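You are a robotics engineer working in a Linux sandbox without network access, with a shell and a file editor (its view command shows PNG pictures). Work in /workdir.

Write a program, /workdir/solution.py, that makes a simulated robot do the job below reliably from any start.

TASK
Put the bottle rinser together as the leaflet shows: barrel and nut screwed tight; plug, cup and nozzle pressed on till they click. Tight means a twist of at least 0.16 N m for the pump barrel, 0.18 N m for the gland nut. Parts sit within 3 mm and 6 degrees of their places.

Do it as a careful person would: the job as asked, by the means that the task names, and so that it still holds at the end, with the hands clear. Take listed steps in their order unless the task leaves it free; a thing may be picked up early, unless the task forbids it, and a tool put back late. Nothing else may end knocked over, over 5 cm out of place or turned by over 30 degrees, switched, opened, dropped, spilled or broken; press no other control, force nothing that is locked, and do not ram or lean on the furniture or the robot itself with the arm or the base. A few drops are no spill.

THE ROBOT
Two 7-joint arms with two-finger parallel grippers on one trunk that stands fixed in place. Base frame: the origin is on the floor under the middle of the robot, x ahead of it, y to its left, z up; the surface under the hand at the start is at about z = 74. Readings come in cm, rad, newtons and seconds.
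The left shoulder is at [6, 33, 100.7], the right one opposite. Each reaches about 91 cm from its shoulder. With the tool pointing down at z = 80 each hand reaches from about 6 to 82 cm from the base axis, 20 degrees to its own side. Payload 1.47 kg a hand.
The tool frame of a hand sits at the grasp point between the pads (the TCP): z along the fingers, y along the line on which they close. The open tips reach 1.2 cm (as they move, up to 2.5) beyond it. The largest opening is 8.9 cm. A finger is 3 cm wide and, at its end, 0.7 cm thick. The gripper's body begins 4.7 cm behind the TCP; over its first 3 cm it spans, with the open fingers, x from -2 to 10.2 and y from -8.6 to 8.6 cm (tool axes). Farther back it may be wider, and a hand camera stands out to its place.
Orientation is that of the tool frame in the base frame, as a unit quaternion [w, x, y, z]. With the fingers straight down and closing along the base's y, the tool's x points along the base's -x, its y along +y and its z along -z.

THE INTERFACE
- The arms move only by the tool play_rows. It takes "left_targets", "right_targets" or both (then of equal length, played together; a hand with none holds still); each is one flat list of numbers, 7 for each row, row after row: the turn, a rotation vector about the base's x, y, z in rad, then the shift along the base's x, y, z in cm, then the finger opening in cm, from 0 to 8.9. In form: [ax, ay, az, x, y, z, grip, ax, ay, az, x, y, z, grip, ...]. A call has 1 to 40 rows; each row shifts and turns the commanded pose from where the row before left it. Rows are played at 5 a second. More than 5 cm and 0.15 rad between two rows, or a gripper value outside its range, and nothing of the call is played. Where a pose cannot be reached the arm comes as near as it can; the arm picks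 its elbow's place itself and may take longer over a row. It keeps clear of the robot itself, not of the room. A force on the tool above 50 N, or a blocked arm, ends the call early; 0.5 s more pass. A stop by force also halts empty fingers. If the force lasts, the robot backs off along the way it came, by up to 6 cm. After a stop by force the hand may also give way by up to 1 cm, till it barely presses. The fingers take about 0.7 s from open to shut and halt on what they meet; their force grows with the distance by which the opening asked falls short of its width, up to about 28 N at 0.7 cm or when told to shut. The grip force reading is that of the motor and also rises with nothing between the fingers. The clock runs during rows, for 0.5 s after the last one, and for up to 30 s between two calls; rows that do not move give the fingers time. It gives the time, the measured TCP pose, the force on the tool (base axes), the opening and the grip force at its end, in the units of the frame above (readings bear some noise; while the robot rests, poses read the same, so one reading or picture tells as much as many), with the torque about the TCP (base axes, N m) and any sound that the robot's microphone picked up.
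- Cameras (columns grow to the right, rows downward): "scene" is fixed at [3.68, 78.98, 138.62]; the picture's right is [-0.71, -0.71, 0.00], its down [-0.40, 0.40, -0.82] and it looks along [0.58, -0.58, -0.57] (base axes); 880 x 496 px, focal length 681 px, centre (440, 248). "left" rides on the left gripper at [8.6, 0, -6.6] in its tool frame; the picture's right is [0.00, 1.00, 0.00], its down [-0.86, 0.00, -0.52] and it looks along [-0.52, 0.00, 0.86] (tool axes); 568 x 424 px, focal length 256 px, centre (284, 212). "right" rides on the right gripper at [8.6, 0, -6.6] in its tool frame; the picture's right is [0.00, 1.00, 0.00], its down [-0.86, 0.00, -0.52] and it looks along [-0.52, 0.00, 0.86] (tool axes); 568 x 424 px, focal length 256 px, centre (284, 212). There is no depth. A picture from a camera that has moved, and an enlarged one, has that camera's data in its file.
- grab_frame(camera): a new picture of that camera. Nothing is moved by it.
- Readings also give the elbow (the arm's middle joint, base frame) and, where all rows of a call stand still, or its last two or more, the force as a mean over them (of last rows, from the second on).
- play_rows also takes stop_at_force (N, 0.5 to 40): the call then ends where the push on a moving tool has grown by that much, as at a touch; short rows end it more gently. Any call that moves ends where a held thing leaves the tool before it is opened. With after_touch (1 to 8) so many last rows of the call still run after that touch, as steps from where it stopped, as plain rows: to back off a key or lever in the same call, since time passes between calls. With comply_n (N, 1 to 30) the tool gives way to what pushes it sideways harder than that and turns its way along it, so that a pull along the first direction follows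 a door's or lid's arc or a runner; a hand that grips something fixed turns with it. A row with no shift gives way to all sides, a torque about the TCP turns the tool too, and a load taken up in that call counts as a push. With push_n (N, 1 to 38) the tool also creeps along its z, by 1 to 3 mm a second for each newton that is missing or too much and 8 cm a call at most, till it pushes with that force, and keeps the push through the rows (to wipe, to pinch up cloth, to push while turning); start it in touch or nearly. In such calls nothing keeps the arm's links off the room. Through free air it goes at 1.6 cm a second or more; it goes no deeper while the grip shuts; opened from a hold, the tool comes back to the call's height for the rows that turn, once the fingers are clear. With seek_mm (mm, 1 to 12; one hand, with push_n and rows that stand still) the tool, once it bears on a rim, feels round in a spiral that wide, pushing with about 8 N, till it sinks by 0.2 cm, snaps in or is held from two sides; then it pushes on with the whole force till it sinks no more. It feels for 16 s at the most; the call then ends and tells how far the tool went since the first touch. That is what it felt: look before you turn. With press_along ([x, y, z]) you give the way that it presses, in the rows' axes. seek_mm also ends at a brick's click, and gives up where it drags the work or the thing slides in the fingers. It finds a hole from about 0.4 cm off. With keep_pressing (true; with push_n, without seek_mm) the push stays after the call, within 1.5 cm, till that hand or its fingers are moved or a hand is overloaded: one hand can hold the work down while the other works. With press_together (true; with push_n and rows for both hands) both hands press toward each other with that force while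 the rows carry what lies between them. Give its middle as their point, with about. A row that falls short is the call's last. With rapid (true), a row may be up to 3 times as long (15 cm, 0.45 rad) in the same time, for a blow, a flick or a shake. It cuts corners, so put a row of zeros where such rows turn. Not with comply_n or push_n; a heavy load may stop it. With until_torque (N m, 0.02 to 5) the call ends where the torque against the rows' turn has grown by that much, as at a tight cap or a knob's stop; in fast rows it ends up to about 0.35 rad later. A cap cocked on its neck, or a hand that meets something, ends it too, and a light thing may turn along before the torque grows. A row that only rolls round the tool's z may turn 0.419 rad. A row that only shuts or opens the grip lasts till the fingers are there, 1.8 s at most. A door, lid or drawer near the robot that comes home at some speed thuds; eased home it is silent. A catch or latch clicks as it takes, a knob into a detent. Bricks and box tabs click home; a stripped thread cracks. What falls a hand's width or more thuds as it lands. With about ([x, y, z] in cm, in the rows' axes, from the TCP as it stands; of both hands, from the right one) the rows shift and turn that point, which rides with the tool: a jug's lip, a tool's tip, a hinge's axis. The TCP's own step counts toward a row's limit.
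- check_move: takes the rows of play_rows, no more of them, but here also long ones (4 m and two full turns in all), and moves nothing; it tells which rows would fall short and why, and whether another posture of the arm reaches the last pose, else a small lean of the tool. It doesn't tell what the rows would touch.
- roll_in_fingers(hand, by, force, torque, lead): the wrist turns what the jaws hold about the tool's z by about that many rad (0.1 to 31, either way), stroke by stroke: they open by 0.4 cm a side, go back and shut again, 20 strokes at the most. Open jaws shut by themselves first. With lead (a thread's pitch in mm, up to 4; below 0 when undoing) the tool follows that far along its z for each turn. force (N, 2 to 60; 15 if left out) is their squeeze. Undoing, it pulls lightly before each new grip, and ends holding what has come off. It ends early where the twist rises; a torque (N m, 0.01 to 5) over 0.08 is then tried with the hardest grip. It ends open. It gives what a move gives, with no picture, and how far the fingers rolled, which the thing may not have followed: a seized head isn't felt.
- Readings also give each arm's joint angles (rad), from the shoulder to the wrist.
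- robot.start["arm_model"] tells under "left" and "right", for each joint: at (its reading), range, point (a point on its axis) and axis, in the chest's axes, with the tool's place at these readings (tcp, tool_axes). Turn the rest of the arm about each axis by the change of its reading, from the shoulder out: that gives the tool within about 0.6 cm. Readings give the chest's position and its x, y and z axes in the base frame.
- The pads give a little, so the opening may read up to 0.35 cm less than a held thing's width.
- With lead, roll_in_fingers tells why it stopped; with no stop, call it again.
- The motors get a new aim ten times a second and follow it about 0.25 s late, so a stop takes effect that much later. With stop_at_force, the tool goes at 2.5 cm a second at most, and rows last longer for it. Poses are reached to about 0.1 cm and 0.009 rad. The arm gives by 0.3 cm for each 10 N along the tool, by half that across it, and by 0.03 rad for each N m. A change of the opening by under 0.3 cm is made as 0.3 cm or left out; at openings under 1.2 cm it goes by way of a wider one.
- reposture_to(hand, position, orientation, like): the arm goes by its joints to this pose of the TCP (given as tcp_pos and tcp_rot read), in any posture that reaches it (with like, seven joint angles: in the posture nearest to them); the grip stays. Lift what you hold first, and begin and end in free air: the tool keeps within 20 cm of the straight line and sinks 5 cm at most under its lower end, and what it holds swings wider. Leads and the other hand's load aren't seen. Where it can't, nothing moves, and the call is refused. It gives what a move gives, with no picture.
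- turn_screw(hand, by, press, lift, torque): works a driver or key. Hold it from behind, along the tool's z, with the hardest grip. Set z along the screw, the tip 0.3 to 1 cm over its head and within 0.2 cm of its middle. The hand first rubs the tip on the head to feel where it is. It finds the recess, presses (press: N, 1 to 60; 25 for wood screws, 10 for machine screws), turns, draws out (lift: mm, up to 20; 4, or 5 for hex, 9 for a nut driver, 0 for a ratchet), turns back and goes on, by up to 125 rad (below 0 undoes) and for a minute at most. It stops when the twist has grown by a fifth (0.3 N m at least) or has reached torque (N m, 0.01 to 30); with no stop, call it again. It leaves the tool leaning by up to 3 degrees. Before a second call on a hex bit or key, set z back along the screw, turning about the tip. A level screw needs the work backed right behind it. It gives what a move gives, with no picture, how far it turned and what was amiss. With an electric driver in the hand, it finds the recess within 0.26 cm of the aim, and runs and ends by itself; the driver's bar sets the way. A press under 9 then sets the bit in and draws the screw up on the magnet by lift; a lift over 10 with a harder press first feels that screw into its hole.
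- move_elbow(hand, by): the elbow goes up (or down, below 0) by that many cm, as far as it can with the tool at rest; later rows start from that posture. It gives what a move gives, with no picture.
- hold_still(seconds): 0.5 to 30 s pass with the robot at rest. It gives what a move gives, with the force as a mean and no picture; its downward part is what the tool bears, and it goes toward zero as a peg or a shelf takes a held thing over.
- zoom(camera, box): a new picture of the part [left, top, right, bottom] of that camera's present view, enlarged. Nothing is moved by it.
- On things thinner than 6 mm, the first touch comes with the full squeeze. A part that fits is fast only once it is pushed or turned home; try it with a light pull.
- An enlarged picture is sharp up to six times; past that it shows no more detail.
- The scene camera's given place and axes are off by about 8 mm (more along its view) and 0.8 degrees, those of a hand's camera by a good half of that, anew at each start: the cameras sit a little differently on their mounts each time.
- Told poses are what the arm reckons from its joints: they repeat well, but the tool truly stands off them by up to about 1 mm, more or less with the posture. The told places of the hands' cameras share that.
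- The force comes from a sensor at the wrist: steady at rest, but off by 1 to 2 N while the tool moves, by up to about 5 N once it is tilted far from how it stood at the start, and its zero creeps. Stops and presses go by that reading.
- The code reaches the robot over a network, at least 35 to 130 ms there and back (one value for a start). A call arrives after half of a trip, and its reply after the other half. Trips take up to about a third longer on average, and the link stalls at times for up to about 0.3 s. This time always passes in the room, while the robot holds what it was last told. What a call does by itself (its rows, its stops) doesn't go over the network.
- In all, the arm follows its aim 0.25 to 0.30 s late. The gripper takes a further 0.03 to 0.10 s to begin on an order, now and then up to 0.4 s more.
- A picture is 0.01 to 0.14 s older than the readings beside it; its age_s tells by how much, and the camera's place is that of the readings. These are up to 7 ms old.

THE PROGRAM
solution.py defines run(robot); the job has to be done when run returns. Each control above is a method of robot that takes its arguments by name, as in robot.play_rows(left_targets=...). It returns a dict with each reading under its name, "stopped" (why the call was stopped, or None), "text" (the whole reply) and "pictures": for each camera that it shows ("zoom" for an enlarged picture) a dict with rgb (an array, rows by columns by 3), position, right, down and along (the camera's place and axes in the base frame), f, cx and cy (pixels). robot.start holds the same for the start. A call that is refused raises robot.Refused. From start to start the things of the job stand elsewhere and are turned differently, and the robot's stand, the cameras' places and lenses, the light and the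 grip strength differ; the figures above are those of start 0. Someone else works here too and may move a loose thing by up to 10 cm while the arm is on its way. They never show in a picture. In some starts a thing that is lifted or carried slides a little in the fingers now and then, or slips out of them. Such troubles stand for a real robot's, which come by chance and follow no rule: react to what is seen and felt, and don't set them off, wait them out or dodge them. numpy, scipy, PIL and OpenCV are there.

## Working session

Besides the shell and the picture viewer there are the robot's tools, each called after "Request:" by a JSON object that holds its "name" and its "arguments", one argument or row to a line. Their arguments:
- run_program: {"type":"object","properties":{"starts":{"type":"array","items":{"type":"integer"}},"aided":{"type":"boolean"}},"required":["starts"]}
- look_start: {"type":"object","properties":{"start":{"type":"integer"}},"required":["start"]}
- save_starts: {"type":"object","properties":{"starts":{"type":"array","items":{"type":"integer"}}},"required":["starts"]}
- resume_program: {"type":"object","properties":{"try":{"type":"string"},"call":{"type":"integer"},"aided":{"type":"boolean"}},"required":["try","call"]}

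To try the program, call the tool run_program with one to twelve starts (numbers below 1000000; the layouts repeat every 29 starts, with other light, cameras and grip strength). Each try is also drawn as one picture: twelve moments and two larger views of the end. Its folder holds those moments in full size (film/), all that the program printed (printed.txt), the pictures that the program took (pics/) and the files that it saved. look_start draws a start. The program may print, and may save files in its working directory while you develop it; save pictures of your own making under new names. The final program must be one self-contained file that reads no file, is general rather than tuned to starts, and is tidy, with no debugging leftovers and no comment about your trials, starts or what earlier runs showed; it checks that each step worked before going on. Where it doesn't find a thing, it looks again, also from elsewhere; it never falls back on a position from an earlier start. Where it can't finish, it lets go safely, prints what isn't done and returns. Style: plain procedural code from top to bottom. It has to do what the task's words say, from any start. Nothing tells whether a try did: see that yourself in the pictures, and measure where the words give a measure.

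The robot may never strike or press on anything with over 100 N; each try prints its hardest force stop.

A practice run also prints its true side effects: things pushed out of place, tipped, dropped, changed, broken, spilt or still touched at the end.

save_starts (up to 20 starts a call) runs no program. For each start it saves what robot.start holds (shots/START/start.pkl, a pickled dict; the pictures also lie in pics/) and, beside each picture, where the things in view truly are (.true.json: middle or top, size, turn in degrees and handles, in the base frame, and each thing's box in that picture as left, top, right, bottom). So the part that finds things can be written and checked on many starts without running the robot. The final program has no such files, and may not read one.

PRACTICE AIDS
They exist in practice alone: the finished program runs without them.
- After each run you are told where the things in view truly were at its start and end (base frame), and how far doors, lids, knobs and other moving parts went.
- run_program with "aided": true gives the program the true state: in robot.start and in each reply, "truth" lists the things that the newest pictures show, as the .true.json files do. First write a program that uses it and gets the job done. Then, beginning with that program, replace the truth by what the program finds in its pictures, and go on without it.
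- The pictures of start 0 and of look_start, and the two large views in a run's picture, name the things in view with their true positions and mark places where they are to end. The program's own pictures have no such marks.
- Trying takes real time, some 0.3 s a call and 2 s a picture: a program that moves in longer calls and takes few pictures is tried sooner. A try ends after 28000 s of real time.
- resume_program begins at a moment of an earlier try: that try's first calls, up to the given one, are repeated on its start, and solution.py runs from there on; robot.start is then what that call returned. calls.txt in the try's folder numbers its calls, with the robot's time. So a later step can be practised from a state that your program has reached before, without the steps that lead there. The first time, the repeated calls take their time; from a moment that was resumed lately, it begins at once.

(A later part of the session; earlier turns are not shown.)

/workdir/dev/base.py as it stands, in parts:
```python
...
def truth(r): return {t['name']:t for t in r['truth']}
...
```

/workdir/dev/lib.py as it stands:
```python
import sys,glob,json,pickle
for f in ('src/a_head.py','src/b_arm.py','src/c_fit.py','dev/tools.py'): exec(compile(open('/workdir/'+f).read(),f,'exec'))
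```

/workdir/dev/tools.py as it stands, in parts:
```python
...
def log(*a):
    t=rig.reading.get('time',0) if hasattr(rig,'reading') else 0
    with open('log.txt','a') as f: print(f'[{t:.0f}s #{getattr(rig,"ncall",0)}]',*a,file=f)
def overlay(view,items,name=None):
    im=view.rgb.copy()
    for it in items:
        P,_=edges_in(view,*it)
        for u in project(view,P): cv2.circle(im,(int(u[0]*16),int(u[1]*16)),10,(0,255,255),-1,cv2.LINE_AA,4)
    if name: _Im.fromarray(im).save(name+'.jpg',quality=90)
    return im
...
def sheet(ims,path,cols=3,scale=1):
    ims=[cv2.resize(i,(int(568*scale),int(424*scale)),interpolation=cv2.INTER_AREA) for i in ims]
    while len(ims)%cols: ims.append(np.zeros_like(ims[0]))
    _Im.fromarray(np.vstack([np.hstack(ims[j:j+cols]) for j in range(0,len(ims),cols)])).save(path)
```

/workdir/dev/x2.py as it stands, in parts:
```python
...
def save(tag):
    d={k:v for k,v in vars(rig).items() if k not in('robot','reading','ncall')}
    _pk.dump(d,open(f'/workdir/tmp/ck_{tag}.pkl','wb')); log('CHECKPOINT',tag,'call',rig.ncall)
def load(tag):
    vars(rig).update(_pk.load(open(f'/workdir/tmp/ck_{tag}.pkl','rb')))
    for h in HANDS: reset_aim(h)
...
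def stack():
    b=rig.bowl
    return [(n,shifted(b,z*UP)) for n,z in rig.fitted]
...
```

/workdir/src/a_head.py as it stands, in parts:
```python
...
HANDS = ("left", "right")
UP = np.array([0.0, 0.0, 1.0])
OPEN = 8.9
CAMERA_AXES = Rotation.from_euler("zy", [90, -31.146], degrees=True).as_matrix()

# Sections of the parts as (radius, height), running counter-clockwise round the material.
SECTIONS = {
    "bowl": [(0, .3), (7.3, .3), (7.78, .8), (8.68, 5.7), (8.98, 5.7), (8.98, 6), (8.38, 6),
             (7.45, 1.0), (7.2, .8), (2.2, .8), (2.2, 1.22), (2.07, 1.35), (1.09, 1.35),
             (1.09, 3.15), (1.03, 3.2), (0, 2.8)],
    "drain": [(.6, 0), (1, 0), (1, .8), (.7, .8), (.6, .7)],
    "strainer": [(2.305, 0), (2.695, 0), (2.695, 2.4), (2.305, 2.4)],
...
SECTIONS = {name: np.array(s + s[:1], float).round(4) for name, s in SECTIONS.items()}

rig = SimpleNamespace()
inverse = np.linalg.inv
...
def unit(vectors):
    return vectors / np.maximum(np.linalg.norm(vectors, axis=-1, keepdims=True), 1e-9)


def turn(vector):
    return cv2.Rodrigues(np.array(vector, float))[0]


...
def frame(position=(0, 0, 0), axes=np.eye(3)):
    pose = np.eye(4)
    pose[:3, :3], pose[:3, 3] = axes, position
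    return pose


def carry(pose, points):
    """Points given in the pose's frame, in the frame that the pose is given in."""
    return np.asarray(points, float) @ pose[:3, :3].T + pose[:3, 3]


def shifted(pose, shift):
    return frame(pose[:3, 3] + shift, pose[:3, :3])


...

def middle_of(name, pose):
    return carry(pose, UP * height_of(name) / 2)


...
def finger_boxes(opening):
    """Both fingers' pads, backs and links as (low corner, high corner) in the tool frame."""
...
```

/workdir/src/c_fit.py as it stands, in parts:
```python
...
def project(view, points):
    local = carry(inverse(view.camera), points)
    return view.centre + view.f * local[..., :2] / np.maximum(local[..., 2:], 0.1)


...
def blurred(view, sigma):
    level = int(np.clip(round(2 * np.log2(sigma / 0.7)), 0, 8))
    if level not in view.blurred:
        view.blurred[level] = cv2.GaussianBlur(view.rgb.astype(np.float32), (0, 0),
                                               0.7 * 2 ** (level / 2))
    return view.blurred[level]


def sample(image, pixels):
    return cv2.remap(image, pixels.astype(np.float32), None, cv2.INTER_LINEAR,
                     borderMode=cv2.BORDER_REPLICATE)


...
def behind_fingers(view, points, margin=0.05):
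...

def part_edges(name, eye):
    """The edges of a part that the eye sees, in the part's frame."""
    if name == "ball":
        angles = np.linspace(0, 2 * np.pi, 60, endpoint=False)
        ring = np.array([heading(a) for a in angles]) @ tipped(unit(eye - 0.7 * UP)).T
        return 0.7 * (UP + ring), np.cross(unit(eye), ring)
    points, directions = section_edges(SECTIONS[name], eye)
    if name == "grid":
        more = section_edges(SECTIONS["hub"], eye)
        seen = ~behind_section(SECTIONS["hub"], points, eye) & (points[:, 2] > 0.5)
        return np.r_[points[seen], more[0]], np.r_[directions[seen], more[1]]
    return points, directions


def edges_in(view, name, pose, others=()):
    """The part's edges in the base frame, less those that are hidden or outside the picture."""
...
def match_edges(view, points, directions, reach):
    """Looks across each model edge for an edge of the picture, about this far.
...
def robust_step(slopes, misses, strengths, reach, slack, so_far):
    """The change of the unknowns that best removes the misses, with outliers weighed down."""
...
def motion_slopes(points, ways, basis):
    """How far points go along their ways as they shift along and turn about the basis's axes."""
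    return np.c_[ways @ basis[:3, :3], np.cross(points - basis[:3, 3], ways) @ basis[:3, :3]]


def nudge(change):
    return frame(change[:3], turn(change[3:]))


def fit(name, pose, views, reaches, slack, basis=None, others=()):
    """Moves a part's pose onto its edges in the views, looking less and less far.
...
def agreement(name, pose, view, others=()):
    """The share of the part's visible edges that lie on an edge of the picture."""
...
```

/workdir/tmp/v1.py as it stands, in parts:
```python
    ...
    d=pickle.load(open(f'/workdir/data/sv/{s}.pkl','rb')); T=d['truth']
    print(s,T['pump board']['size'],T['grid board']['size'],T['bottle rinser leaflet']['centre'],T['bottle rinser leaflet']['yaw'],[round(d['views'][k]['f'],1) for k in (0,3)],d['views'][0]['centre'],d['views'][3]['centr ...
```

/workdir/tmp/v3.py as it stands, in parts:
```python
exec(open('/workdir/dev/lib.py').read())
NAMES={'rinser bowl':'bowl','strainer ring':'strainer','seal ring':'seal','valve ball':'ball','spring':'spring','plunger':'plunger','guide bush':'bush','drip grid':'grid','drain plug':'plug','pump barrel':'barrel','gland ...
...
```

View /workdir/tmp/a.png

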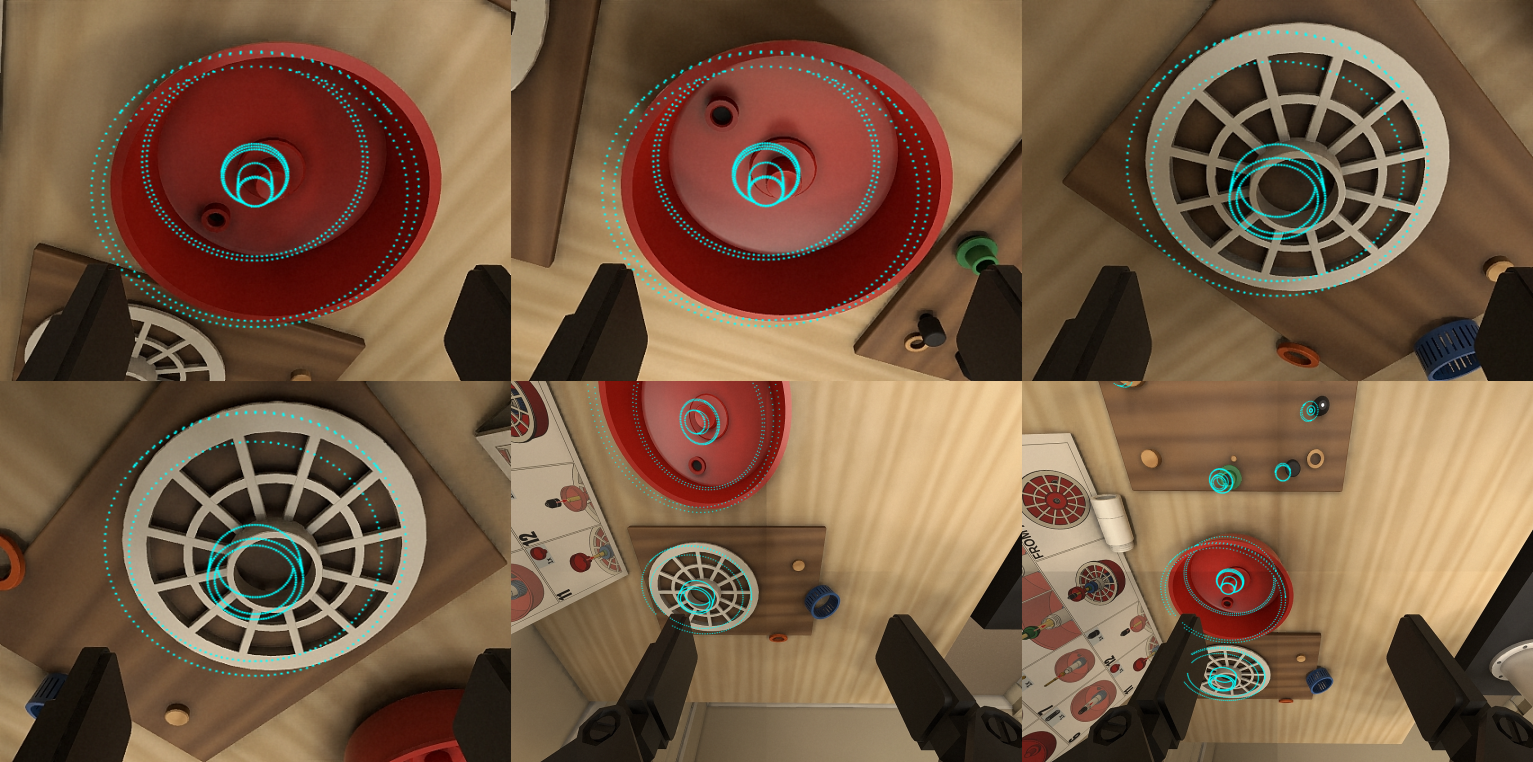

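```bash
cd /workdir && cat >> dev/lib.py <<'EOF'
NAMES={'rinser bowl':'bowl','strainer ring':'strainer','seal ring':'seal','valve ball':'ball','spring':'spring','plunger':'plunger','guide bush':'bush','drip grid':'grid','drain plug':'plug','pump barrel':'barrel','gland nut':'nut','bottle cup':'cup','spray nozzle':'nozzle'}
STARTS=(0,1,2,3,5,6,7,8,9,10,11,12,13,15)
def dataset(s,calibrated=True):
    d=pickle.load(open(f'/workdir/data/sv/{s}.pkl','rb'))
    D=SimpleNamespace(s=s,wide=[SimpleNamespace(**v) for v in d['views']],close={n:[SimpleNamespace(**v) for v in vs] for n,vs in d['close'].items()},truth={NAMES.get(k,k):t for k,t in d['truth'].items()},mount=d['mount'],start=d['start'],pictures=d['pictures'])
    if calibrated:
        D.mount=pickle.load(open(f'/workdir/data/sv/m{s}.pkl','rb'))
        for v in D.wide+sum(D.close.values(),[]): v.camera=v.tool@D.mount[v.hand]
    D.upright={n:frame([*t['centre'][:2],t['foot_top_z'][0]]) for n,t in D.truth.items() if n in SECTIONS and t['tilt']==0}
    return D
EOF
cat > tmp/v2.py <<'EOF'
exec(open('/workdir/dev/lib.py').read())
for s in STARTS:
  D=dataset(s,False); M_={}
  for hand in HANDS:
    poses={n:p for n,p in D.upright.items() if n not in('spring','ball')}
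    obs=[(n,v) for n in poses for v in D.close.get(n,[]) if v.hand==hand]
    obs+=[(n,v) for n in poses for v in D.wide if v.hand==hand and len(edges_in(v,n,poses[n])[0])>50]
    names=sorted({n for n,_ in obs}); m0=D.mount[hand]; p0=dict(poses); best=(0,)
    for init in ([0,0,0],[-1,0,0],[1,0,0],[0,1,0],[0,-1,0]):
      total=np.zeros(6+3*len(names)); total[:3]=init; slack=np.array([.9]*3+[.015]*3+[.05,.05,.03]*len(names)); poses=dict(p0)
      for reach in np.repeat([0.7,0.4,0.2,0.1,0.05],2):
        for _,v in obs: v.camera=v.tool@m0@nudge(total[:6])
        S=[];M=[];W=[]
        for n,v in obs:
            P,Dr=edges_in(v,n,poses[n]); ways,miss,st=match_edges(v,P,Dr,reach)
            if not len(P): continue
            B=np.zeros((len(P),3*len(names))); k=names.index(n); B[:,3*k:3*k+3]=ways
            S.append(np.c_[-motion_slopes(P,ways,v.camera),B]);M.append(miss);W.append(st)
        total+=robust_step(np.concatenate(S),np.concatenate(M),np.concatenate(W),reach,slack,total)
        for k,n in enumerate(names): poses[n]=shifted(p0[n],total[6+3*k:9+3*k])
      sc=np.median([agreement(n,poses[n],v) for n,v in obs])
      if sc>best[0]: best=(sc,total.copy())
      if sc>0.7: break
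    M_[hand]=m0@nudge(best[1][:6]); print(s,hand,round(best[0],2),best[1][:3],np.degrees(best[1][3:6]),flush=True)
  pickle.dump(M_,open(f'/workdir/data/sv/m{s}.pkl','wb'))
EOF
time python3 tmp/v2.py 2>&1 | tail -30
```

```text
0 left 0.83 [-0.232 -0.287  0.301] [ 0.195 -0.206  0.354]
0 right 0.78 [ 0.215 -0.002  0.55 ] [-0.243  0.115 -0.173]
1 left 0.84 [-0.035  0.29  -1.631] [-0.21   0.378 -0.323]
1 right 0.77 [ 0.629 -0.2   -0.485] [-0.026 -0.067 -0.411]
2 left 0.84 [ 0.206 -0.381 -0.42 ] [-0.252 -0.117  0.06 ]
2 right 0.78 [ 0.119  0.739 -0.982] [-0.13  -0.15   0.247]
3 left 0.84 [-1.041  0.251  0.228] [-0.313 -0.204 -0.082]
3 right 0.7 [ 0.025  0.221 -0.099] [ 0.238 -0.588  0.089]
5 left 0.83 [ 0.437 -0.591  0.516] [-0.072 -0.013  0.224]
5 right 0.67 [ 0.408 -0.012 -0.857] [ 0.331 -0.4    0.117]
6 left 0.79 [ 0.201 -0.03   0.426] [-0.     0.154 -0.386]
6 right 0.74 [0.082 0.371 0.525] [ 0.404 -0.135  0.122]
7 left 0.77 [-0.306 -0.049 -0.395] [-0.068  0.322 -0.306]
7 right 0.8 [ 0.637  0.493 -0.655] [ 0.006 -0.132  0.096]
8 left 0.7 [ 0.095 -0.653  0.273] [ 0.174  0.1   -0.107]
8 right 0.8 [-0.332 -0.147  0.13 ] [ 0.058 -0.431 -0.064]
9 left 0.8 [-0.229 -0.273  0.345] [-0.232  0.203 -0.101]
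9 right 0.74 [-0.094  0.423 -0.17 ] [-0.192  0.19   0.366]
10 left 0.87 [-0.114  0.267 -0.72 ] [0.223 0.37  0.086]
10 right 0.72 [ 0.008 -0.055 -0.348] [-0.098 -0.087 -0.095]
11 left 0.82 [-0.063  0.009 -0.752] [-0.279  0.777  0.539]
11 right 0.73 [-0.266  0.324 -0.719] [ 0.294  0.231 -0.419]
12 left 0.78 [0.049 0.359 0.409] [0.027 0.061 0.466]
12 right 0.73 [-0.105 -0.428  0.124] [-0.166 -0.37  -0.379]
13 left 0.85 [-0.121 -0.203  0.359] [-0.136  0.221 -0.265]
13 right 0.66 [-0.134 -0.082 -0.099] [ 0.105 -0.174  0.33 ]
15 left 0.83 [0.159 0.4   0.561] [-0.083  0.006 -0.187]
15 right 0.74 [ 0.306 -0.374  0.359] [-0.293  0.007 -0.059]
real	0m32.940s
user	0m59.482s
sys	0m0.569s
```

```bash
cd /workdir && cat > tmp/v4.py <<'EOF'
exec(open('/workdir/dev/lib.py').read())
import matplotlib; matplotlib.use('Agg'); import matplotlib.pyplot as plt
def surface(name,step=0.04):
    sec=SECTIONS[name]; out=[]
    for a,b in zip(sec[:-1],sec[1:]):
        n=int(np.linalg.norm(b-a)/step)+1
        for r,z in a+(b-a)*np.arange(n)[:,None]/n:
            t=np.linspace(0,2*np.pi,int(6.3*r/step)+1); out.append(np.c_[r*np.cos(t),r*np.sin(t),0*t+z])
    return np.concatenate(out)
SF={n:surface(n,0.1 if n in('bowl','grid') else 0.04) for n in SECTIONS}
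rng=np.random.default_rng(0); px={}
for s in STARTS:
    D=dataset(s)
    for v in D.wide:
        im=cv2.GaussianBlur(v.rgb,(0,0),0.8).astype(float)+4; 
        ref=np.median(im.reshape(-1,3)[::17]/im.reshape(-1,3)[::17,1:2],axis=0)
        def add(n,u):
            if len(u)>10:
                c=im[u[:,1],u[:,0]][rng.choice(len(u),60)]; px.setdefault(n,[]).append(np.c_[np.log(c[:,0]/c[:,1]),np.log(c[:,2]/c[:,1]),c.max(1),np.tile(np.log(ref[[0,2]]),(60,1))])
        for n,p in D.upright.items():
            P=carry(p,SF[n]); 
            if behind_fingers(v,P[::50],0.8).any(): continue
            u=project(v,P).round().astype(int)
            if (u<0).any() or (u>[1135,847]).any(): continue
            m=np.zeros(im.shape[:2],np.uint8); m[u[:,1],u[:,0]]=1; m=cv2.erode(cv2.morphologyEx(m,cv2.MORPH_CLOSE,np.ones((3,3))),np.ones((4,4)))
            add(n,np.argwhere(m)[:,::-1])
        for n,P in (('table',np.c_[rng.uniform(30,43,300),rng.uniform(-30,40,300),np.full(300,74)]),('board',np.c_[rng.uniform(-8,8,(300,2))+D.truth['pump board']['centre'][:2],np.full(300,75)])):
            u=project(v,P).round().astype(int); ok=((u>0)&(u<[1135,847])).all(1)&~behind_fingers(v,P,1.5); add(n,u[ok])
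fig,ax=plt.subplots(1,3,figsize=(21,8))
col=dict(bowl='r',cup='darkred',strainer='b',nut='c',seal='orange',bush='g',plunger='y',plug='k',nozzle='dimgray',barrel='violet',grid='m',table='tan',board='saddlebrown')
for n,c in col.items():
    X=np.concatenate(px[n]); ax[0].scatter(X[:,0],X[:,1],1,c,label=n); ax[1].scatter(X[:,0]-X[:,3],X[:,1]-X[:,4],1,c); ax[2].scatter(X[:,0]-X[:,3]-X[:,1]+X[:,4],X[:,2],1,c)
ax[0].legend(markerscale=8)
for a in ax: a.grid()
plt.tight_layout(); plt.savefig('/workdir/tmp/a.png',dpi=80)
X=np.concatenate(px['table']); print(np.percentile(X[:,3:],[0,10,50,90,100],axis=0))
EOF
time python3 tmp/v4.py 2>&1 | tail -30
```

```text
Traceback (most recent call last):
  File "/workdir/tmp/v4.py", line 2, in <module>
    import matplotlib; matplotlib.use('Agg'); import matplotlib.pyplot as plt
    ^^^^^^^^^^^^^^^^^
ModuleNotFoundError: No module named 'matplotlib'
real	0m0.471s
user	0m0.546s
sys	0m0.067s
```

View /workdir/tmp/a.png

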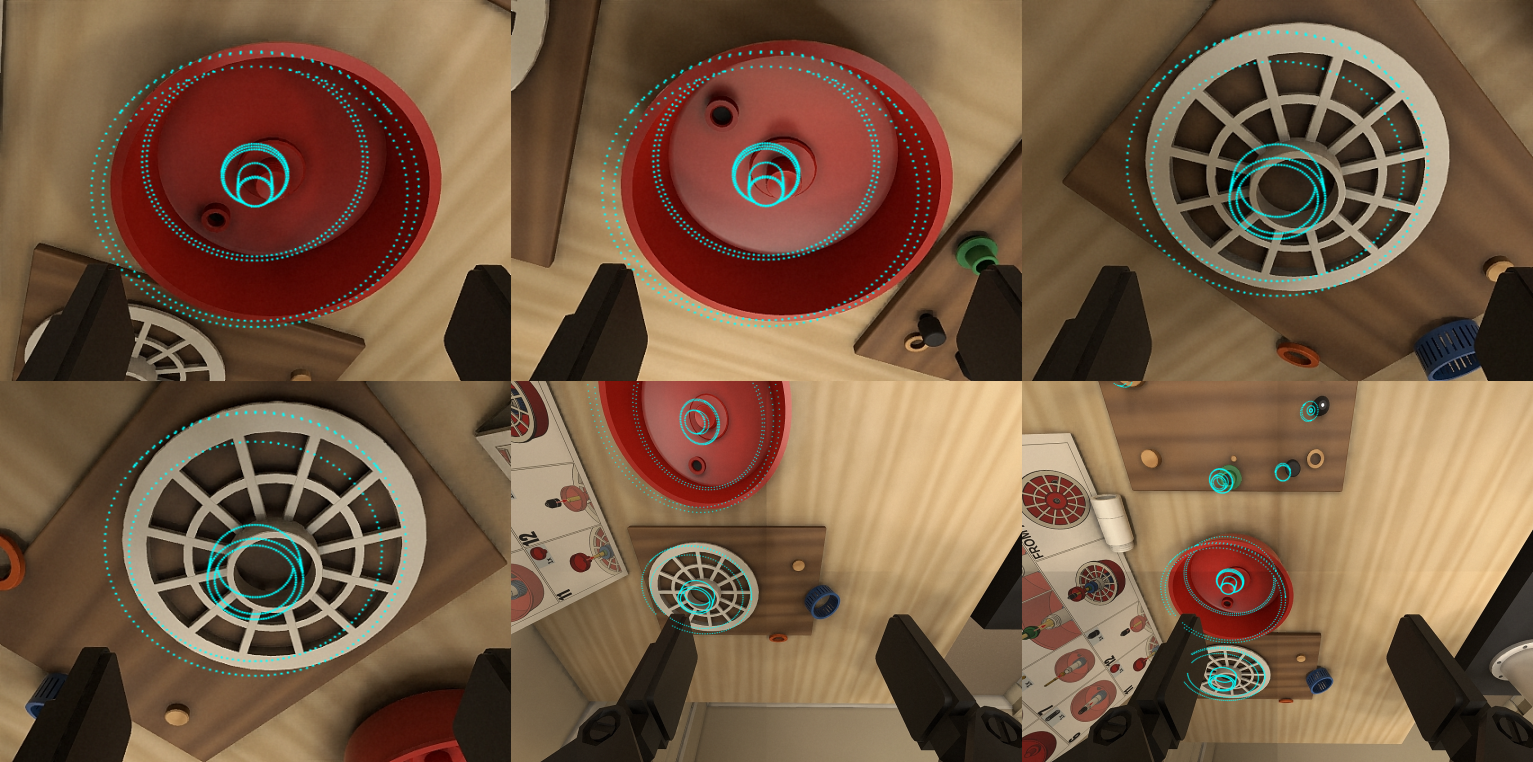

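```bash
cd /workdir && python3 - <<'EOF'
s=open('tmp/v4.py').read()
s=s.replace("import matplotlib; matplotlib.use('Agg'); import matplotlib.pyplot as plt\n","")
s=s[:s.index('fig,ax=')]
s+='''
col=dict(bowl=(255,0,0),cup=(140,0,0),strainer=(0,0,255),nut=(0,190,190),seal=(255,140,0),bush=(0,160,0),plunger=(200,200,0),plug=(0,0,0),nozzle=(110,110,110),barrel=(238,130,238),grid=(200,0,200),table=(210,180,140),board=(139,69,19))
def plot(f,xr,yr,gx,gy):
    im=np.full((600,600,3),255,np.uint8); U=lambda x,y:(int((x-xr[0])/(xr[1]-xr[0])*600),int(600-(y-yr[0])/(yr[1]-yr[0])*600))
    for x in np.arange(np.ceil(xr[0]/gx)*gx,xr[1],gx): cv2.line(im,U(x,yr[0]),U(x,yr[1]),(225,)*3); cv2.putText(im,f'{x:.1f}',(U(x,0)[0],595),0,0.4,(0,0,0))
    for y in np.arange(np.ceil(yr[0]/gy)*gy,yr[1],gy): cv2.line(im,U(xr[0],y),U(xr[1],y),(225,)*3); cv2.putText(im,f'{y:.1f}',(0,U(0,y)[1]),0,0.4,(0,0,0))
    for n,c in col.items():
        for x,y in zip(*f(np.concatenate(px[n]))): cv2.circle(im,U(x,y),0,c,-1)
    return im
_Im.fromarray(np.hstack([plot(lambda X:(X[:,0],X[:,1]),(-1,2.4),(-2,0.8),0.2*2,0.2),plot(lambda X:(X[:,0]-X[:,3],X[:,1]-X[:,4]),(-0.8,1.2),(-1,1),0.2,0.2),plot(lambda X:(X[:,0]-X[:,3]-X[:,1]+X[:,4],X[:,2]),(-1,1),(0,260),0.2,20)])).save('/workdir/tmp/a.png')
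X=np.concatenate(px['table']); print(np.percentile(X[:,3:],[0,10,50,90,100],axis=0)); print(np.percentile(X[:,:3],[0,1,10,50,90,99,100],axis=0))
'''
open('tmp/v4.py','w').write(s)
EOF
time python3 tmp/v4.py 2>&1 | tail -30
```

```text
[[ 0.138 -0.353]
 [ 0.145 -0.323]
 [ 0.182 -0.272]
 [ 0.24  -0.24 ]
 [ 0.257 -0.226]]
[[ -0.228  -0.418  31.   ]
 [  0.11   -0.372 137.   ]
 [  0.132  -0.33  170.   ]
 [  0.167  -0.269 200.   ]
 [  0.226  -0.222 231.   ]
 [  0.251  -0.201 255.   ]
 [  0.273   0.349 259.   ]]
real	0m4.184s
user	0m7.878s
sys	0m0.202s
```

View /workdir/tmp/a.png

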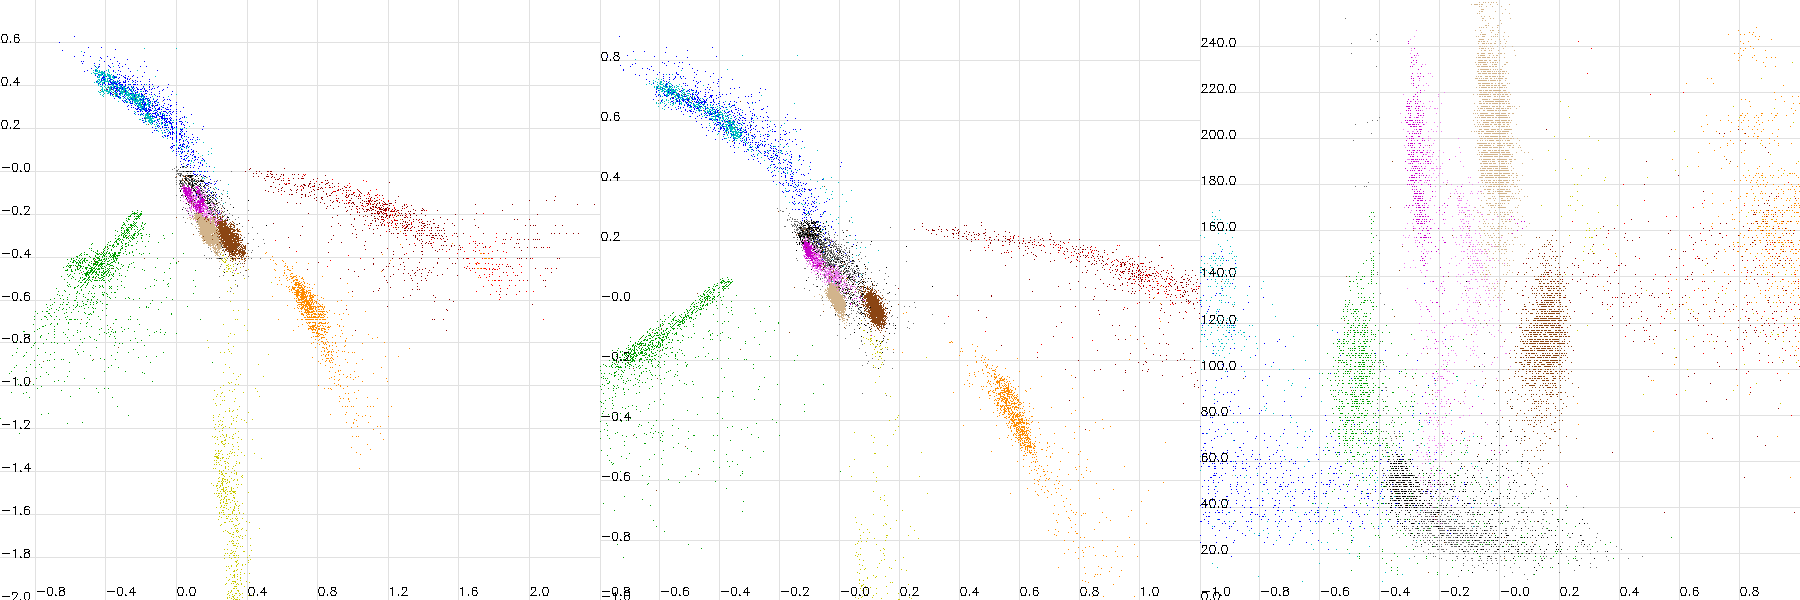

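```bash
cd /workdir && cat > tmp/v5.py <<'EOF'
exec(open('/workdir/dev/lib.py').read())
rows=[]
def crop(v,p,r,n=150):
    u=project(v,p); sc=v.f/((p-v.camera[:3,3])@v.camera[:3,2]); k=n/2/r/sc
    src=cv2.GaussianBlur(v.rgb,(0,0),max(0.01,0.4/k-0.3))
    return cv2.warpAffine(src,np.array([[k,0,n/2-k*u[0]],[0,k,n/2-k*u[1]]]),(n,n),flags=cv2.INTER_CUBIC)
A=[];B=[]
for s in STARTS:
    D=dataset(s); p=np.array(D.truth['barrel']['centre'])
    ref=np.median([np.median(np.log((v.rgb[::7,::7,0]+4.)/(v.rgb[::7,::7,2]+4.))) for v in D.wide])
    vs=[v for v in D.wide if (abs(project(v,p)-[568,424])<[520,380]).all() and not behind_fingers(v,p[None],1).any()]
    vs=sorted(vs,key=lambda v:np.linalg.norm(v.camera[:3,3]-p))[:1]+D.close.get('barrel',[])[:1]
    for v in (vs*2)[:2]:
        c=crop(v,p,6,120); f=cv2.GaussianBlur(c.astype(np.float32),(0,0),1)+4; A.append(c)
        w=ref-np.log(f[...,0]/f[...,2]); B.append(cv2.applyColorMap(np.clip(128+w*500,0,255).astype(np.uint8),cv2.COLORMAP_JET)[...,::-1])
_Im.fromarray(np.vstack([np.hstack(A[:14]),np.hstack(B[:14]),np.hstack(A[14:]),np.hstack(B[14:])])).save('/workdir/tmp/a.png')
A=[];B=[]
for n,r in (('ball',2),('spring',3.5)):
  for s in STARTS:
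    D=dataset(s); p=np.array(D.truth[n]['centre'])
    vs=[v for v in D.wide if (abs(project(v,p)-[568,424])<[520,380]).all() and not behind_fingers(v,p[None],1).any()]
    vs=sorted(vs,key=lambda v:np.linalg.norm(v.camera[:3,3]-p))[:1]+D.close.get(n,[])[:1]
    A.append(crop(vs[0],p,r,120)); B.append(crop(vs[1],p,r,120))
im=np.array(_Im.open('/workdir/tmp/a.png'))
_Im.fromarray(np.vstack([im,np.hstack(A[:14]),np.hstack(B[:14]),np.hstack(A[14:]),np.hstack(B[14:])])).save('/workdir/tmp/a.png')
EOF
time python3 tmp/v5.py 2>&1 | tail -30
```

```text
real	0m1.942s
user	0m1.865s
sys	0m0.306s
```

View /workdir/tmp/a.png

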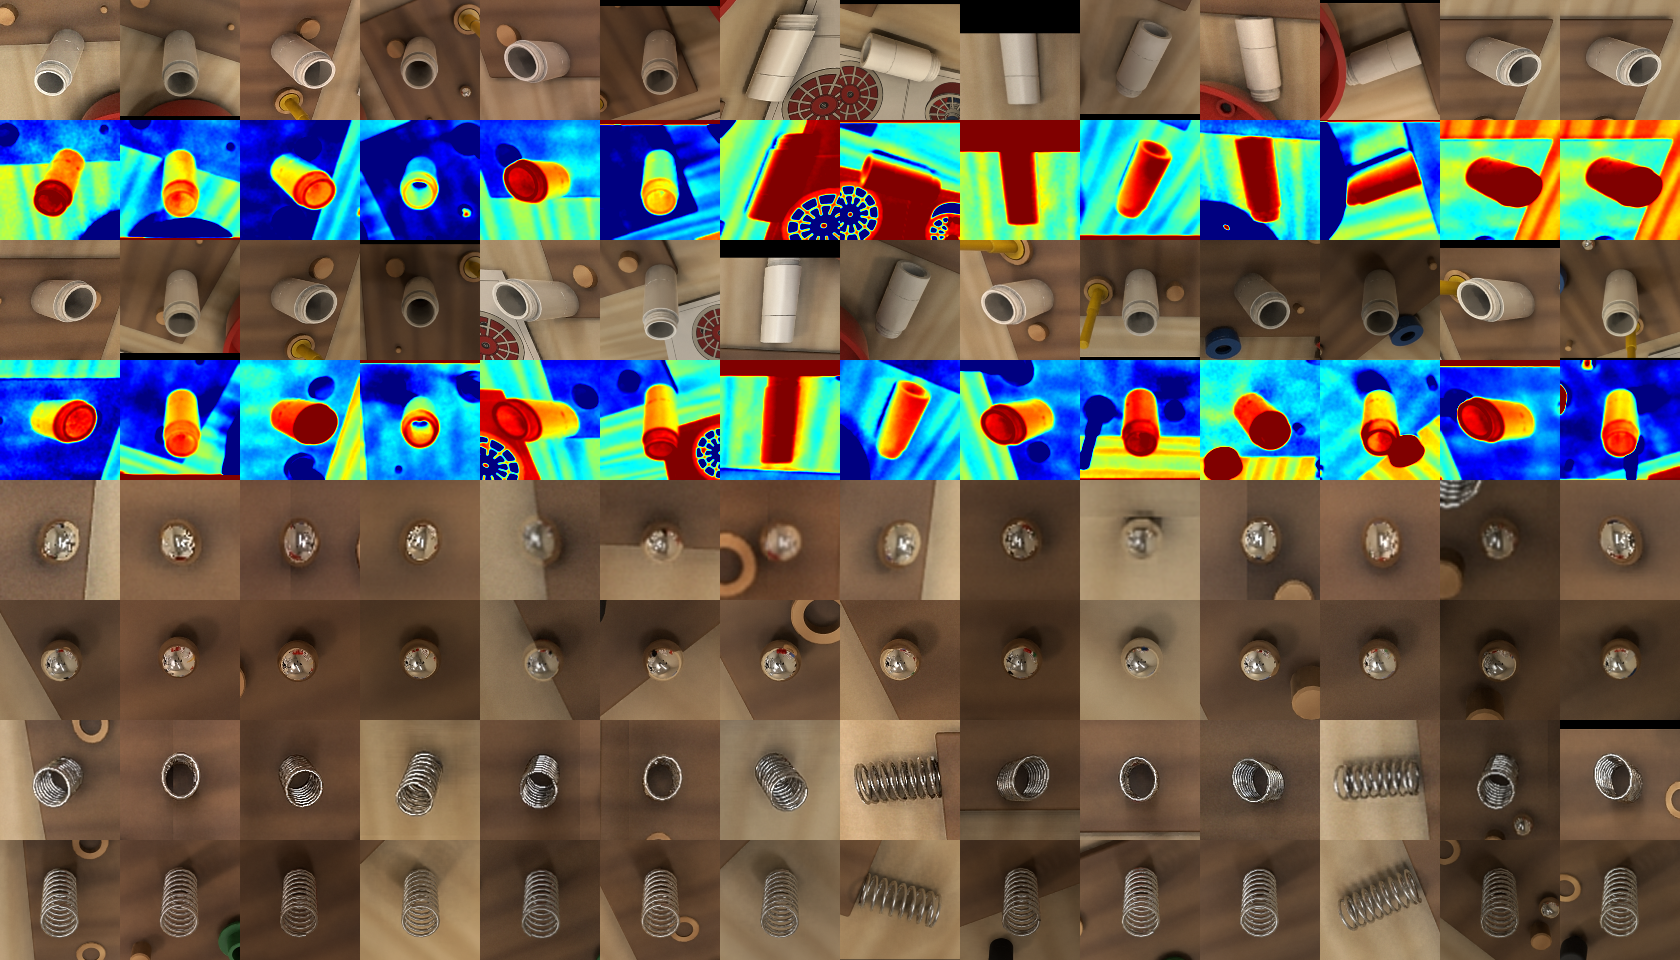

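```bash
cd /workdir && cat > src/d_find.py <<'EOF'

# ---------------------------------------------------------------- finding the boards and the leaflet

def polygons_of(view, clouds):
    """A mask of the picture that covers each of these convex clouds of points."""
    mask = np.zeros(view.rgb.shape[:2], np.uint8)
    for cloud in clouds:
        pixels = np.clip(project(view, cloud), -2e4, 2e4).astype(np.int32)
        cv2.fillConvexPoly(mask, cv2.convexHull(pixels), 1)
    return mask


def corners_of(box):
    return np.stack(np.meshgrid(*np.transpose(box)), axis=-1).reshape(-1, 3)


def finger_mask(view):
    boxes = finger_boxes(view.opening) + [[-0.12], [0.12]]
    boxes[..., 2] = np.maximum(boxes[..., 2], -5.5)
    return polygons_of(view, [carry(view.tool, corners_of(box)) for box in boxes])


def plan_view(views, level):
    """The mean of the views' pictures, laid on a level plane; rows run along x, columns along y."""
    points = np.stack(np.meshgrid(np.arange(20, 105, 0.25), np.arange(-60, 80, 0.25), [level],
                                  indexing="ij"), axis=-1)[:, :, 0]
    total = np.full(points.shape[:2] + (4,), 1e-6)
    for view in views:
        free = np.pad(1.0 - finger_mask(view)[1:-1, 1:-1], 1)
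        colours = np.log(blurred(view, 1.4) + 4)
        colours -= np.median(colours[free > 0], axis=0)
        layer = sample(np.dstack([colours * free[..., None], free]), project(view, points))
        total += layer * (unit(view.camera[:3, 3] - points)[..., 2:] ** 4)
    return (total[..., :3] / total[..., 3:]).astype(np.float32)


def find_rectangle(plan, size, level, sides, taken=()):
    """Where a rectangle's rim is highest in the plan, against what lies outside these sides."""
    x, y = np.mgrid[-100:101, -100:101] * 0.25
    best = (-np.inf,)
    for yaw in np.radians(np.arange(-24, 25, 1.5)):
        along, across = x * np.cos(yaw) + y * np.sin(yaw), y * np.cos(yaw) - x * np.sin(yaw)
        beyond = np.array([-along, along, -across, across]) - np.repeat(size, 2)[:, None, None] / 2
        outside, wanted = beyond.max(axis=0), np.isin(beyond.argmax(axis=0), sides)
        pattern = -np.sign(outside) * np.clip(1.3 - np.abs(outside), 0, 0.5) * wanted
        score = cv2.filter2D(plan, -1, (pattern - pattern.sum() * abs(pattern) / abs(pattern).sum()))
        for pose in taken:
            spot = np.round((pose[1::-1, 3] - [-60, 20]) / 0.25).astype(int)
            cv2.circle(score, spot.tolist(), 80, -1e9, -1)
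        row, column = np.unravel_index(score.argmax(), score.shape)
        if score[row, column] > best[0]:
            best = score[row, column], frame([20 + row / 4, column / 4 - 60, level], turn(UP * yaw))
    return best[1]


def find_furniture(views):
    plan = plan_view(views, TABLE + 1)
    wooden = np.abs(plan[..., 0] + plan[..., 2] - 2 * plan[..., 1]) < 0.25
    brown = np.clip(plan[..., 0] - plan[..., 1], -0.1, 0.15) * 3 - np.clip(plan[..., 1], -0.8, 0.3)
    brown = np.where(wooden, brown, 0.3).astype(np.float32)
    rig.boards = {}
    for name, size in BOARDS.items():
        pose = find_rectangle(brown, size, TABLE + 1, (0, 1, 2, 3), rig.boards.values())
        rig.boards[name] = fit(name, pose, views, (0.5, 0.25, 0.12), (1, 1, 1e-4, 1e-4, 1e-4, 0.05), pose)
    plan = plan_view(views, TABLE)
    pale = np.clip(plan[..., 2] - plan[..., 0], 0, 0.2) * (np.arange(len(plan)) > 220)[:, None]
    pose = find_rectangle(pale.astype(np.float32), (6, 42), TABLE, (0, 2, 3)) @ frame([-3, 0, 0])
    rig.leaflet = fit("leaflet", pose, views, (0.5, 0.25, 0.12), (1, 1, 1e-4, 1e-4, 1e-4, 0.05), pose)
EOF
python3 - <<'EOF'
s=open('/workdir/src/a_head.py').read()
s=s.replace('OPEN = 8.9\n','OPEN = 8.9\nTABLE = 74.0\n')
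s=s.replace('rig = SimpleNamespace()','''BOARDS = {"pump board": (28, 25), "grid board": (29, 22)}
LEAFLET = np.array([(13.4, -21, 26.5), (0, -21, 0), (0, 21, 0), (13.4, 21, 26.5)])

rig = SimpleNamespace()''')
open('/workdir/src/a_head.py','w').write(s)
s=open('/workdir/src/c_fit.py').read()
s=s.replace('''    if name == "ball":
        angles''','''    if name in BOARDS or name == "leaflet":
        corners = LEAFLET if name == "leaflet" else np.array(
            [(1, 1, 0), (-1, 1, 0), (-1, -1, 0), (1, -1, 0), (1, 1, 0)]) * np.r_[BOARDS[name], 0] / 2
        points = np.linspace(corners[:-1], corners[1:], 60, axis=1)
        return points.reshape(-1, 3), np.repeat(unit(np.diff(corners, axis=0)), 60, axis=0)
    if name == "ball":
        angles''')
open('/workdir/src/c_fit.py','w').write(s)
s=open('/workdir/dev/lib.py').read()
s=s.replace("'src/c_fit.py',","'src/c_fit.py','src/d_find.py',")
open('/workdir/dev/lib.py','w').write(s)
EOF
cat > tmp/v6.py <<'EOF'
exec(open('/workdir/dev/lib.py').read())
import time
ims=[]
for s in STARTS:
    D=dataset(s); t0=time.time(); find_furniture(D.wide); out=[]
    for n,p in list(rig.boards.items())+[('bottle rinser leaflet',rig.leaflet@frame([9.65,0,0]))]:
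        t=D.truth.get(n)
        if t: out.append(f"{n[:4]} {np.round(p[:2,3]-t['centre'][:2],2)} {np.degrees(np.arctan2(p[1,0],p[0,0]))-t['yaw']-90:.1f}")
    print(s,out,round(time.time()-t0,1))
    if s in(3,6,13): ims+=[overlay(D.wide[k],list(rig.boards.items())+[('leaflet',rig.leaflet)]) for k in (1,3)]
sheet(ims,'/workdir/tmp/a.png',3,0.95)
EOF
python3 tmp/v6.py
```

```text
0 ['pump [0.04 0.01] 0.5', 'grid [ 0.09 -0.04] 0.4', 'bott [0.42 0.12] -0.4'] 1.7
1 ['pump [0.01 0.16] 0.0', 'grid [ 0.03 -0.41] 0.0', 'bott [0.37 0.02] 0.2'] 1.6
2 ['pump [-0.04  0.07] 0.0', 'grid [-0.06 -0.14] 0.5', 'bott [0.41 0.02] 0.1'] 1.6
3 ['pump [0.01 0.02] 0.1', 'grid [ 0.04 -0.  ] 0.0', 'bott [0.37 0.03] -0.4'] 1.7
5 ['pump [0.03 0.  ] 0.2', 'grid [ 0.05 -0.  ] -0.1', 'bott [0.43 0.12] 0.0'] 1.7
6 ['pump [0.01 0.07] 0.3', 'grid [ 0.06 -0.11] 0.4', 'bott [0.57 0.75] -0.1'] 1.7
7 ['pump [-0.04  0.04] -0.2', 'grid [-0.08  0.02] 0.3'] 1.7
8 ['pump [0.02 0.04] 0.0', 'grid [-0.01 -0.  ] 0.1', 'bott [0.45 0.23] 0.5'] 1.7
9 ['pump [0.07 0.02] 0.1', 'grid [ 0.07 -0.07] -0.2'] 1.6
10 ['pump [ 0.06 -0.  ] 0.0', 'grid [ 0.04 -0.14] 0.0', 'bott [ 0.45 -0.11] -0.3'] 1.6
11 ['pump [-0.04  0.06] -0.6', 'grid [-0.08  0.09] 0.4'] 1.5
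12 ['pump [-0.02  0.1 ] -0.1', 'grid [-0.02 -0.02] 0.1'] 1.4
13 ['pump [-0.02  0.27] 0.1', 'grid [ 0.04 -0.58] 0.0', 'bott [ 0.39 -0.09] 0.2'] 1.5
15 ['pump [0.01 0.12] -0.0', 'grid [ 0.04 -0.04] -0.3', 'bott [0.52 0.82] 0.5'] 1.5
```

View /workdir/tmp/a.png

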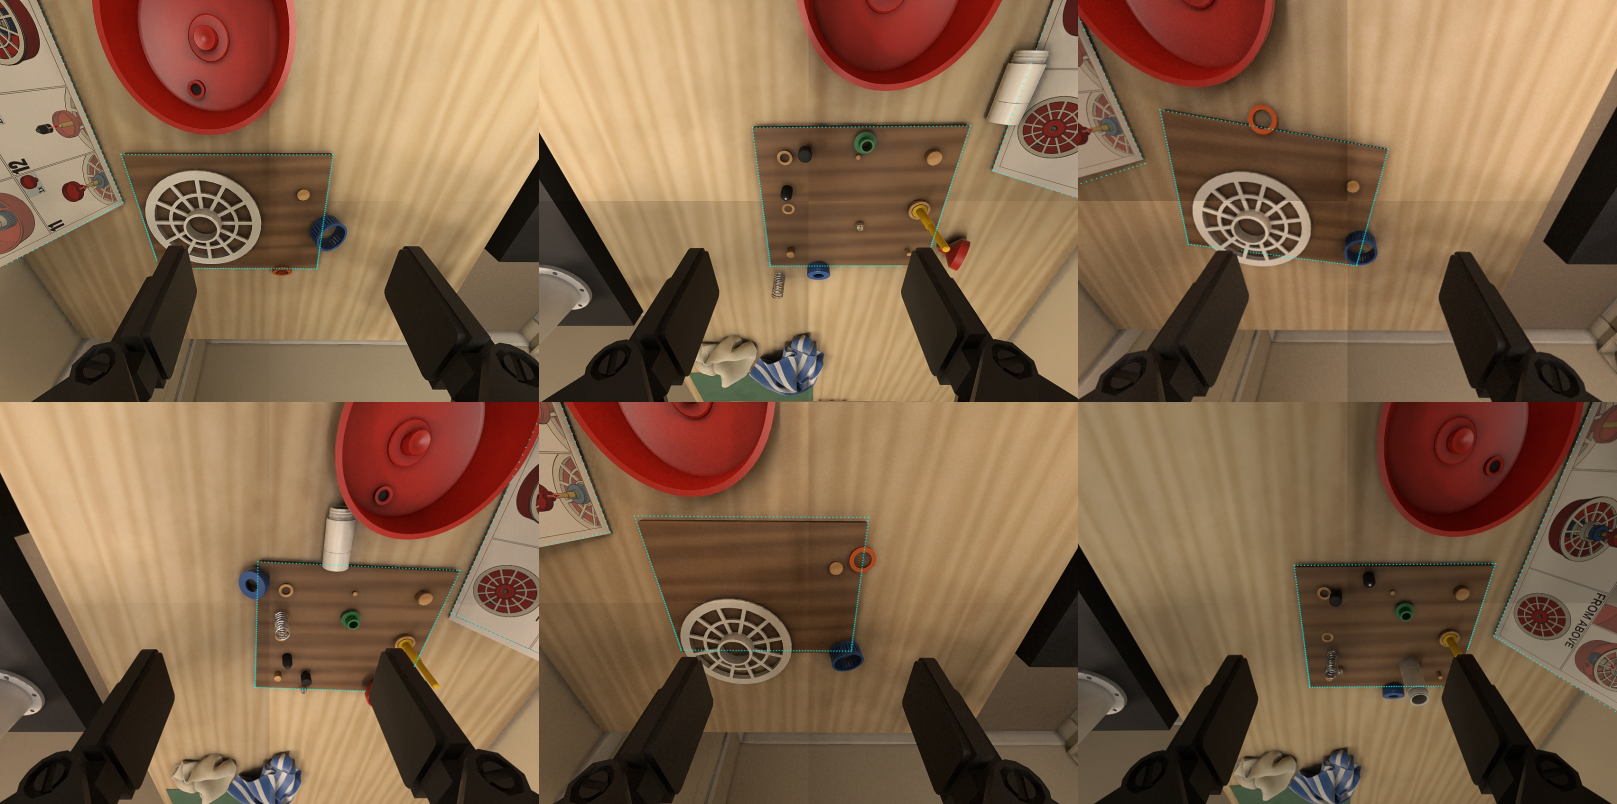

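```bash
cd /workdir && python3 - <<'EOF'
s=open('/workdir/src/c_fit.py').read()
old=s[s.index('    if name in BOARDS or name == "leaflet":'):s.index('    if name == "ball":')]
s=s.replace(old,'''    if name == "leaflet":
        return line_edges(LEAFLET)
    if name in BOARDS:
        points, directions = line_edges(rim_of(name))
        facing = (np.cross(directions, UP) * (eye - points)).sum(axis=1) > 0
        return np.r_[points, points[facing] - UP], np.r_[directions, directions[facing]]
''')
s=s.replace('''def part_edges(name, eye):''','''def line_edges(corners):
    points = np.linspace(corners[:-1], corners[1:], 60, axis=1)
    return points.reshape(-1, 3), np.repeat(unit(np.diff(corners, axis=0)), 60, axis=0)


def part_edges(name, eye):''')
open('/workdir/src/c_fit.py','w').write(s)
s=open('/workdir/src/a_head.py').read()
s=s.replace('''def middle_of(''','''def rim_of(board):
    return np.array([(1, 1, 0), (-1, 1, 0), (-1, -1, 0), (1, -1, 0), (1, 1, 0)]) * [*BOARDS[board], 0] / 2


def middle_of(''')
open('/workdir/src/a_head.py','w').write(s)
EOF
python3 tmp/v6.py | cut -c1-70; cat > tmp/v7.py <<'EOF'
exec(open('/workdir/dev/lib.py').read())
from scipy.optimize import minimize
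DS=[]
for s in (1,3,5,8,9,12):
    D=dataset(s); find_furniture(D.wide); DS.append((D.wide+sum(D.close.values(),[]),dict(rig.boards)))
for b,x,y,r,h,ri in (('pump board',10,8.5,1,1.4,0),('pump board',10,0,1.6,0.8,1.15),('pump board',10,-8.5,.4,1.4,0),('pump board',0,8.5,.45,.8,0),('pump board',-10,8.5,1.05,.6,.6),('pump board',-10,0,1,.2,.6),('pump board',-10,-8.5,.65,.8,0),('grid board',-10.5,-5,1.05,.7,0)):
    obs=[(v,B[b]) for vs,B in DS for v in vs if (abs(project(v,carry(B[b],[x,y,0]))/v.rgb.shape[1::-1]-0.5)<0.45).all() and np.linalg.norm(v.camera[:3,3]-carry(B[b],[x,y,0]))<42]
    q=np.array([x,y,r,h,ri],float)
    for reach in (0.4,0.3,0.3,0.2,0.15,0.1,0.07,0.07):
        SECTIONS['peg']=np.array([(q[4],0),(q[2],0),(q[2],q[3]),(q[4],q[3]),(q[4],0)]); S=[];M=[];W=[]
        for v,B in obs:
            pose=B@frame([q[0],q[1],0]); P,Dr=edges_in(v,'peg',pose); ways,miss,st=match_edges(v,P,Dr,reach)
            L=carry(inverse(pose),P); w=ways@pose[:3,:3]; rr=np.hypot(L[:,0],L[:,1]); rad=(w[:,:2]*L[:,:2]).sum(1)/rr; outer=rr>q[2]-.01
            S.append(np.c_[w[:,:2],rad*outer,w[:,2]*L[:,2]/q[3],rad*~outer]);M.append(miss);W.append(st)
        q+=robust_step(np.concatenate(S),np.concatenate(M),np.concatenate(W),reach,np.ones(5),np.zeros(5))
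    print(b,q.round(2),len(obs),np.median([agreement('peg',B@frame([q[0],q[1],0]),v) for v,B in obs]).round(2))
EOF
python3 tmp/v7.py
```

```text
0 ['pump [0.04 0.03] 0.5', 'grid [ 0.09 -0.02] 0.4', 'bott [0.42 0.12]
1 ['pump [0.02 0.07] -0.1', 'grid [ 0.02 -0.36] 0.2', 'bott [0.37 0.02
2 ['pump [-0.04  0.06] 0.1', 'grid [-0.05 -0.13] 0.6', 'bott [0.41 0.0
3 ['pump [0.01 0.01] 0.1', 'grid [0.04 0.  ] 0.0', 'bott [0.37 0.03] -
5 ['pump [ 0.03 -0.05] 0.2', 'grid [0.05 0.03] -0.1', 'bott [0.43 0.12
6 ['pump [0.03 0.21] 0.2', 'grid [ 0.07 -0.05] 0.4', 'bott [0.57 0.75]
7 ['pump [-0.02 -0.  ] -0.1', 'grid [-0.09  0.04] 0.3'] 1.5
8 ['pump [0.01 0.04] 0.0', 'grid [-0.01  0.01] 0.0', 'bott [0.45 0.23]
9 ['pump [0.07 0.02] 0.1', 'grid [ 0.06 -0.05] -0.2'] 1.5
10 ['pump [ 0.06 -0.01] 0.0', 'grid [ 0.04 -0.12] 0.1', 'bott [ 0.45 -
11 ['pump [-0.04  0.03] -0.5', 'grid [-0.07  0.13] 0.3'] 1.4
12 ['pump [-0.02  0.09] -0.1', 'grid [-0.02 -0.01] 0.1'] 1.4
13 ['pump [-0.02  0.26] 0.1', 'grid [ 0.04 -0.13] -0.1', 'bott [ 0.39 
15 ['pump [0.01 0.12] -0.0', 'grid [ 0.04 -0.04] -0.3', 'bott [0.52 0.
pump board [9.97 8.5  0.98 1.08 0.  ] 32 0.51
pump board [ 9.98 -0.01  1.61  0.84  1.21] 27 0.62
pump board [ 9.98 -8.53  0.39  1.27  0.  ] 19 0.68
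pump board [-0.04  8.49  0.3   0.48  0.  ] 27 0.77
pump board [-10.04   8.51   1.03   0.47   0.64] 28 0.76
pump board [-10.04  -0.05   0.98   0.08   0.61] 22 0.76
pump board [-10.01  -8.52   0.66   1.32   0.  ] 15 0.67
grid board [-10.84  -4.97   0.93   0.6    0.  ] 25 0.78
```

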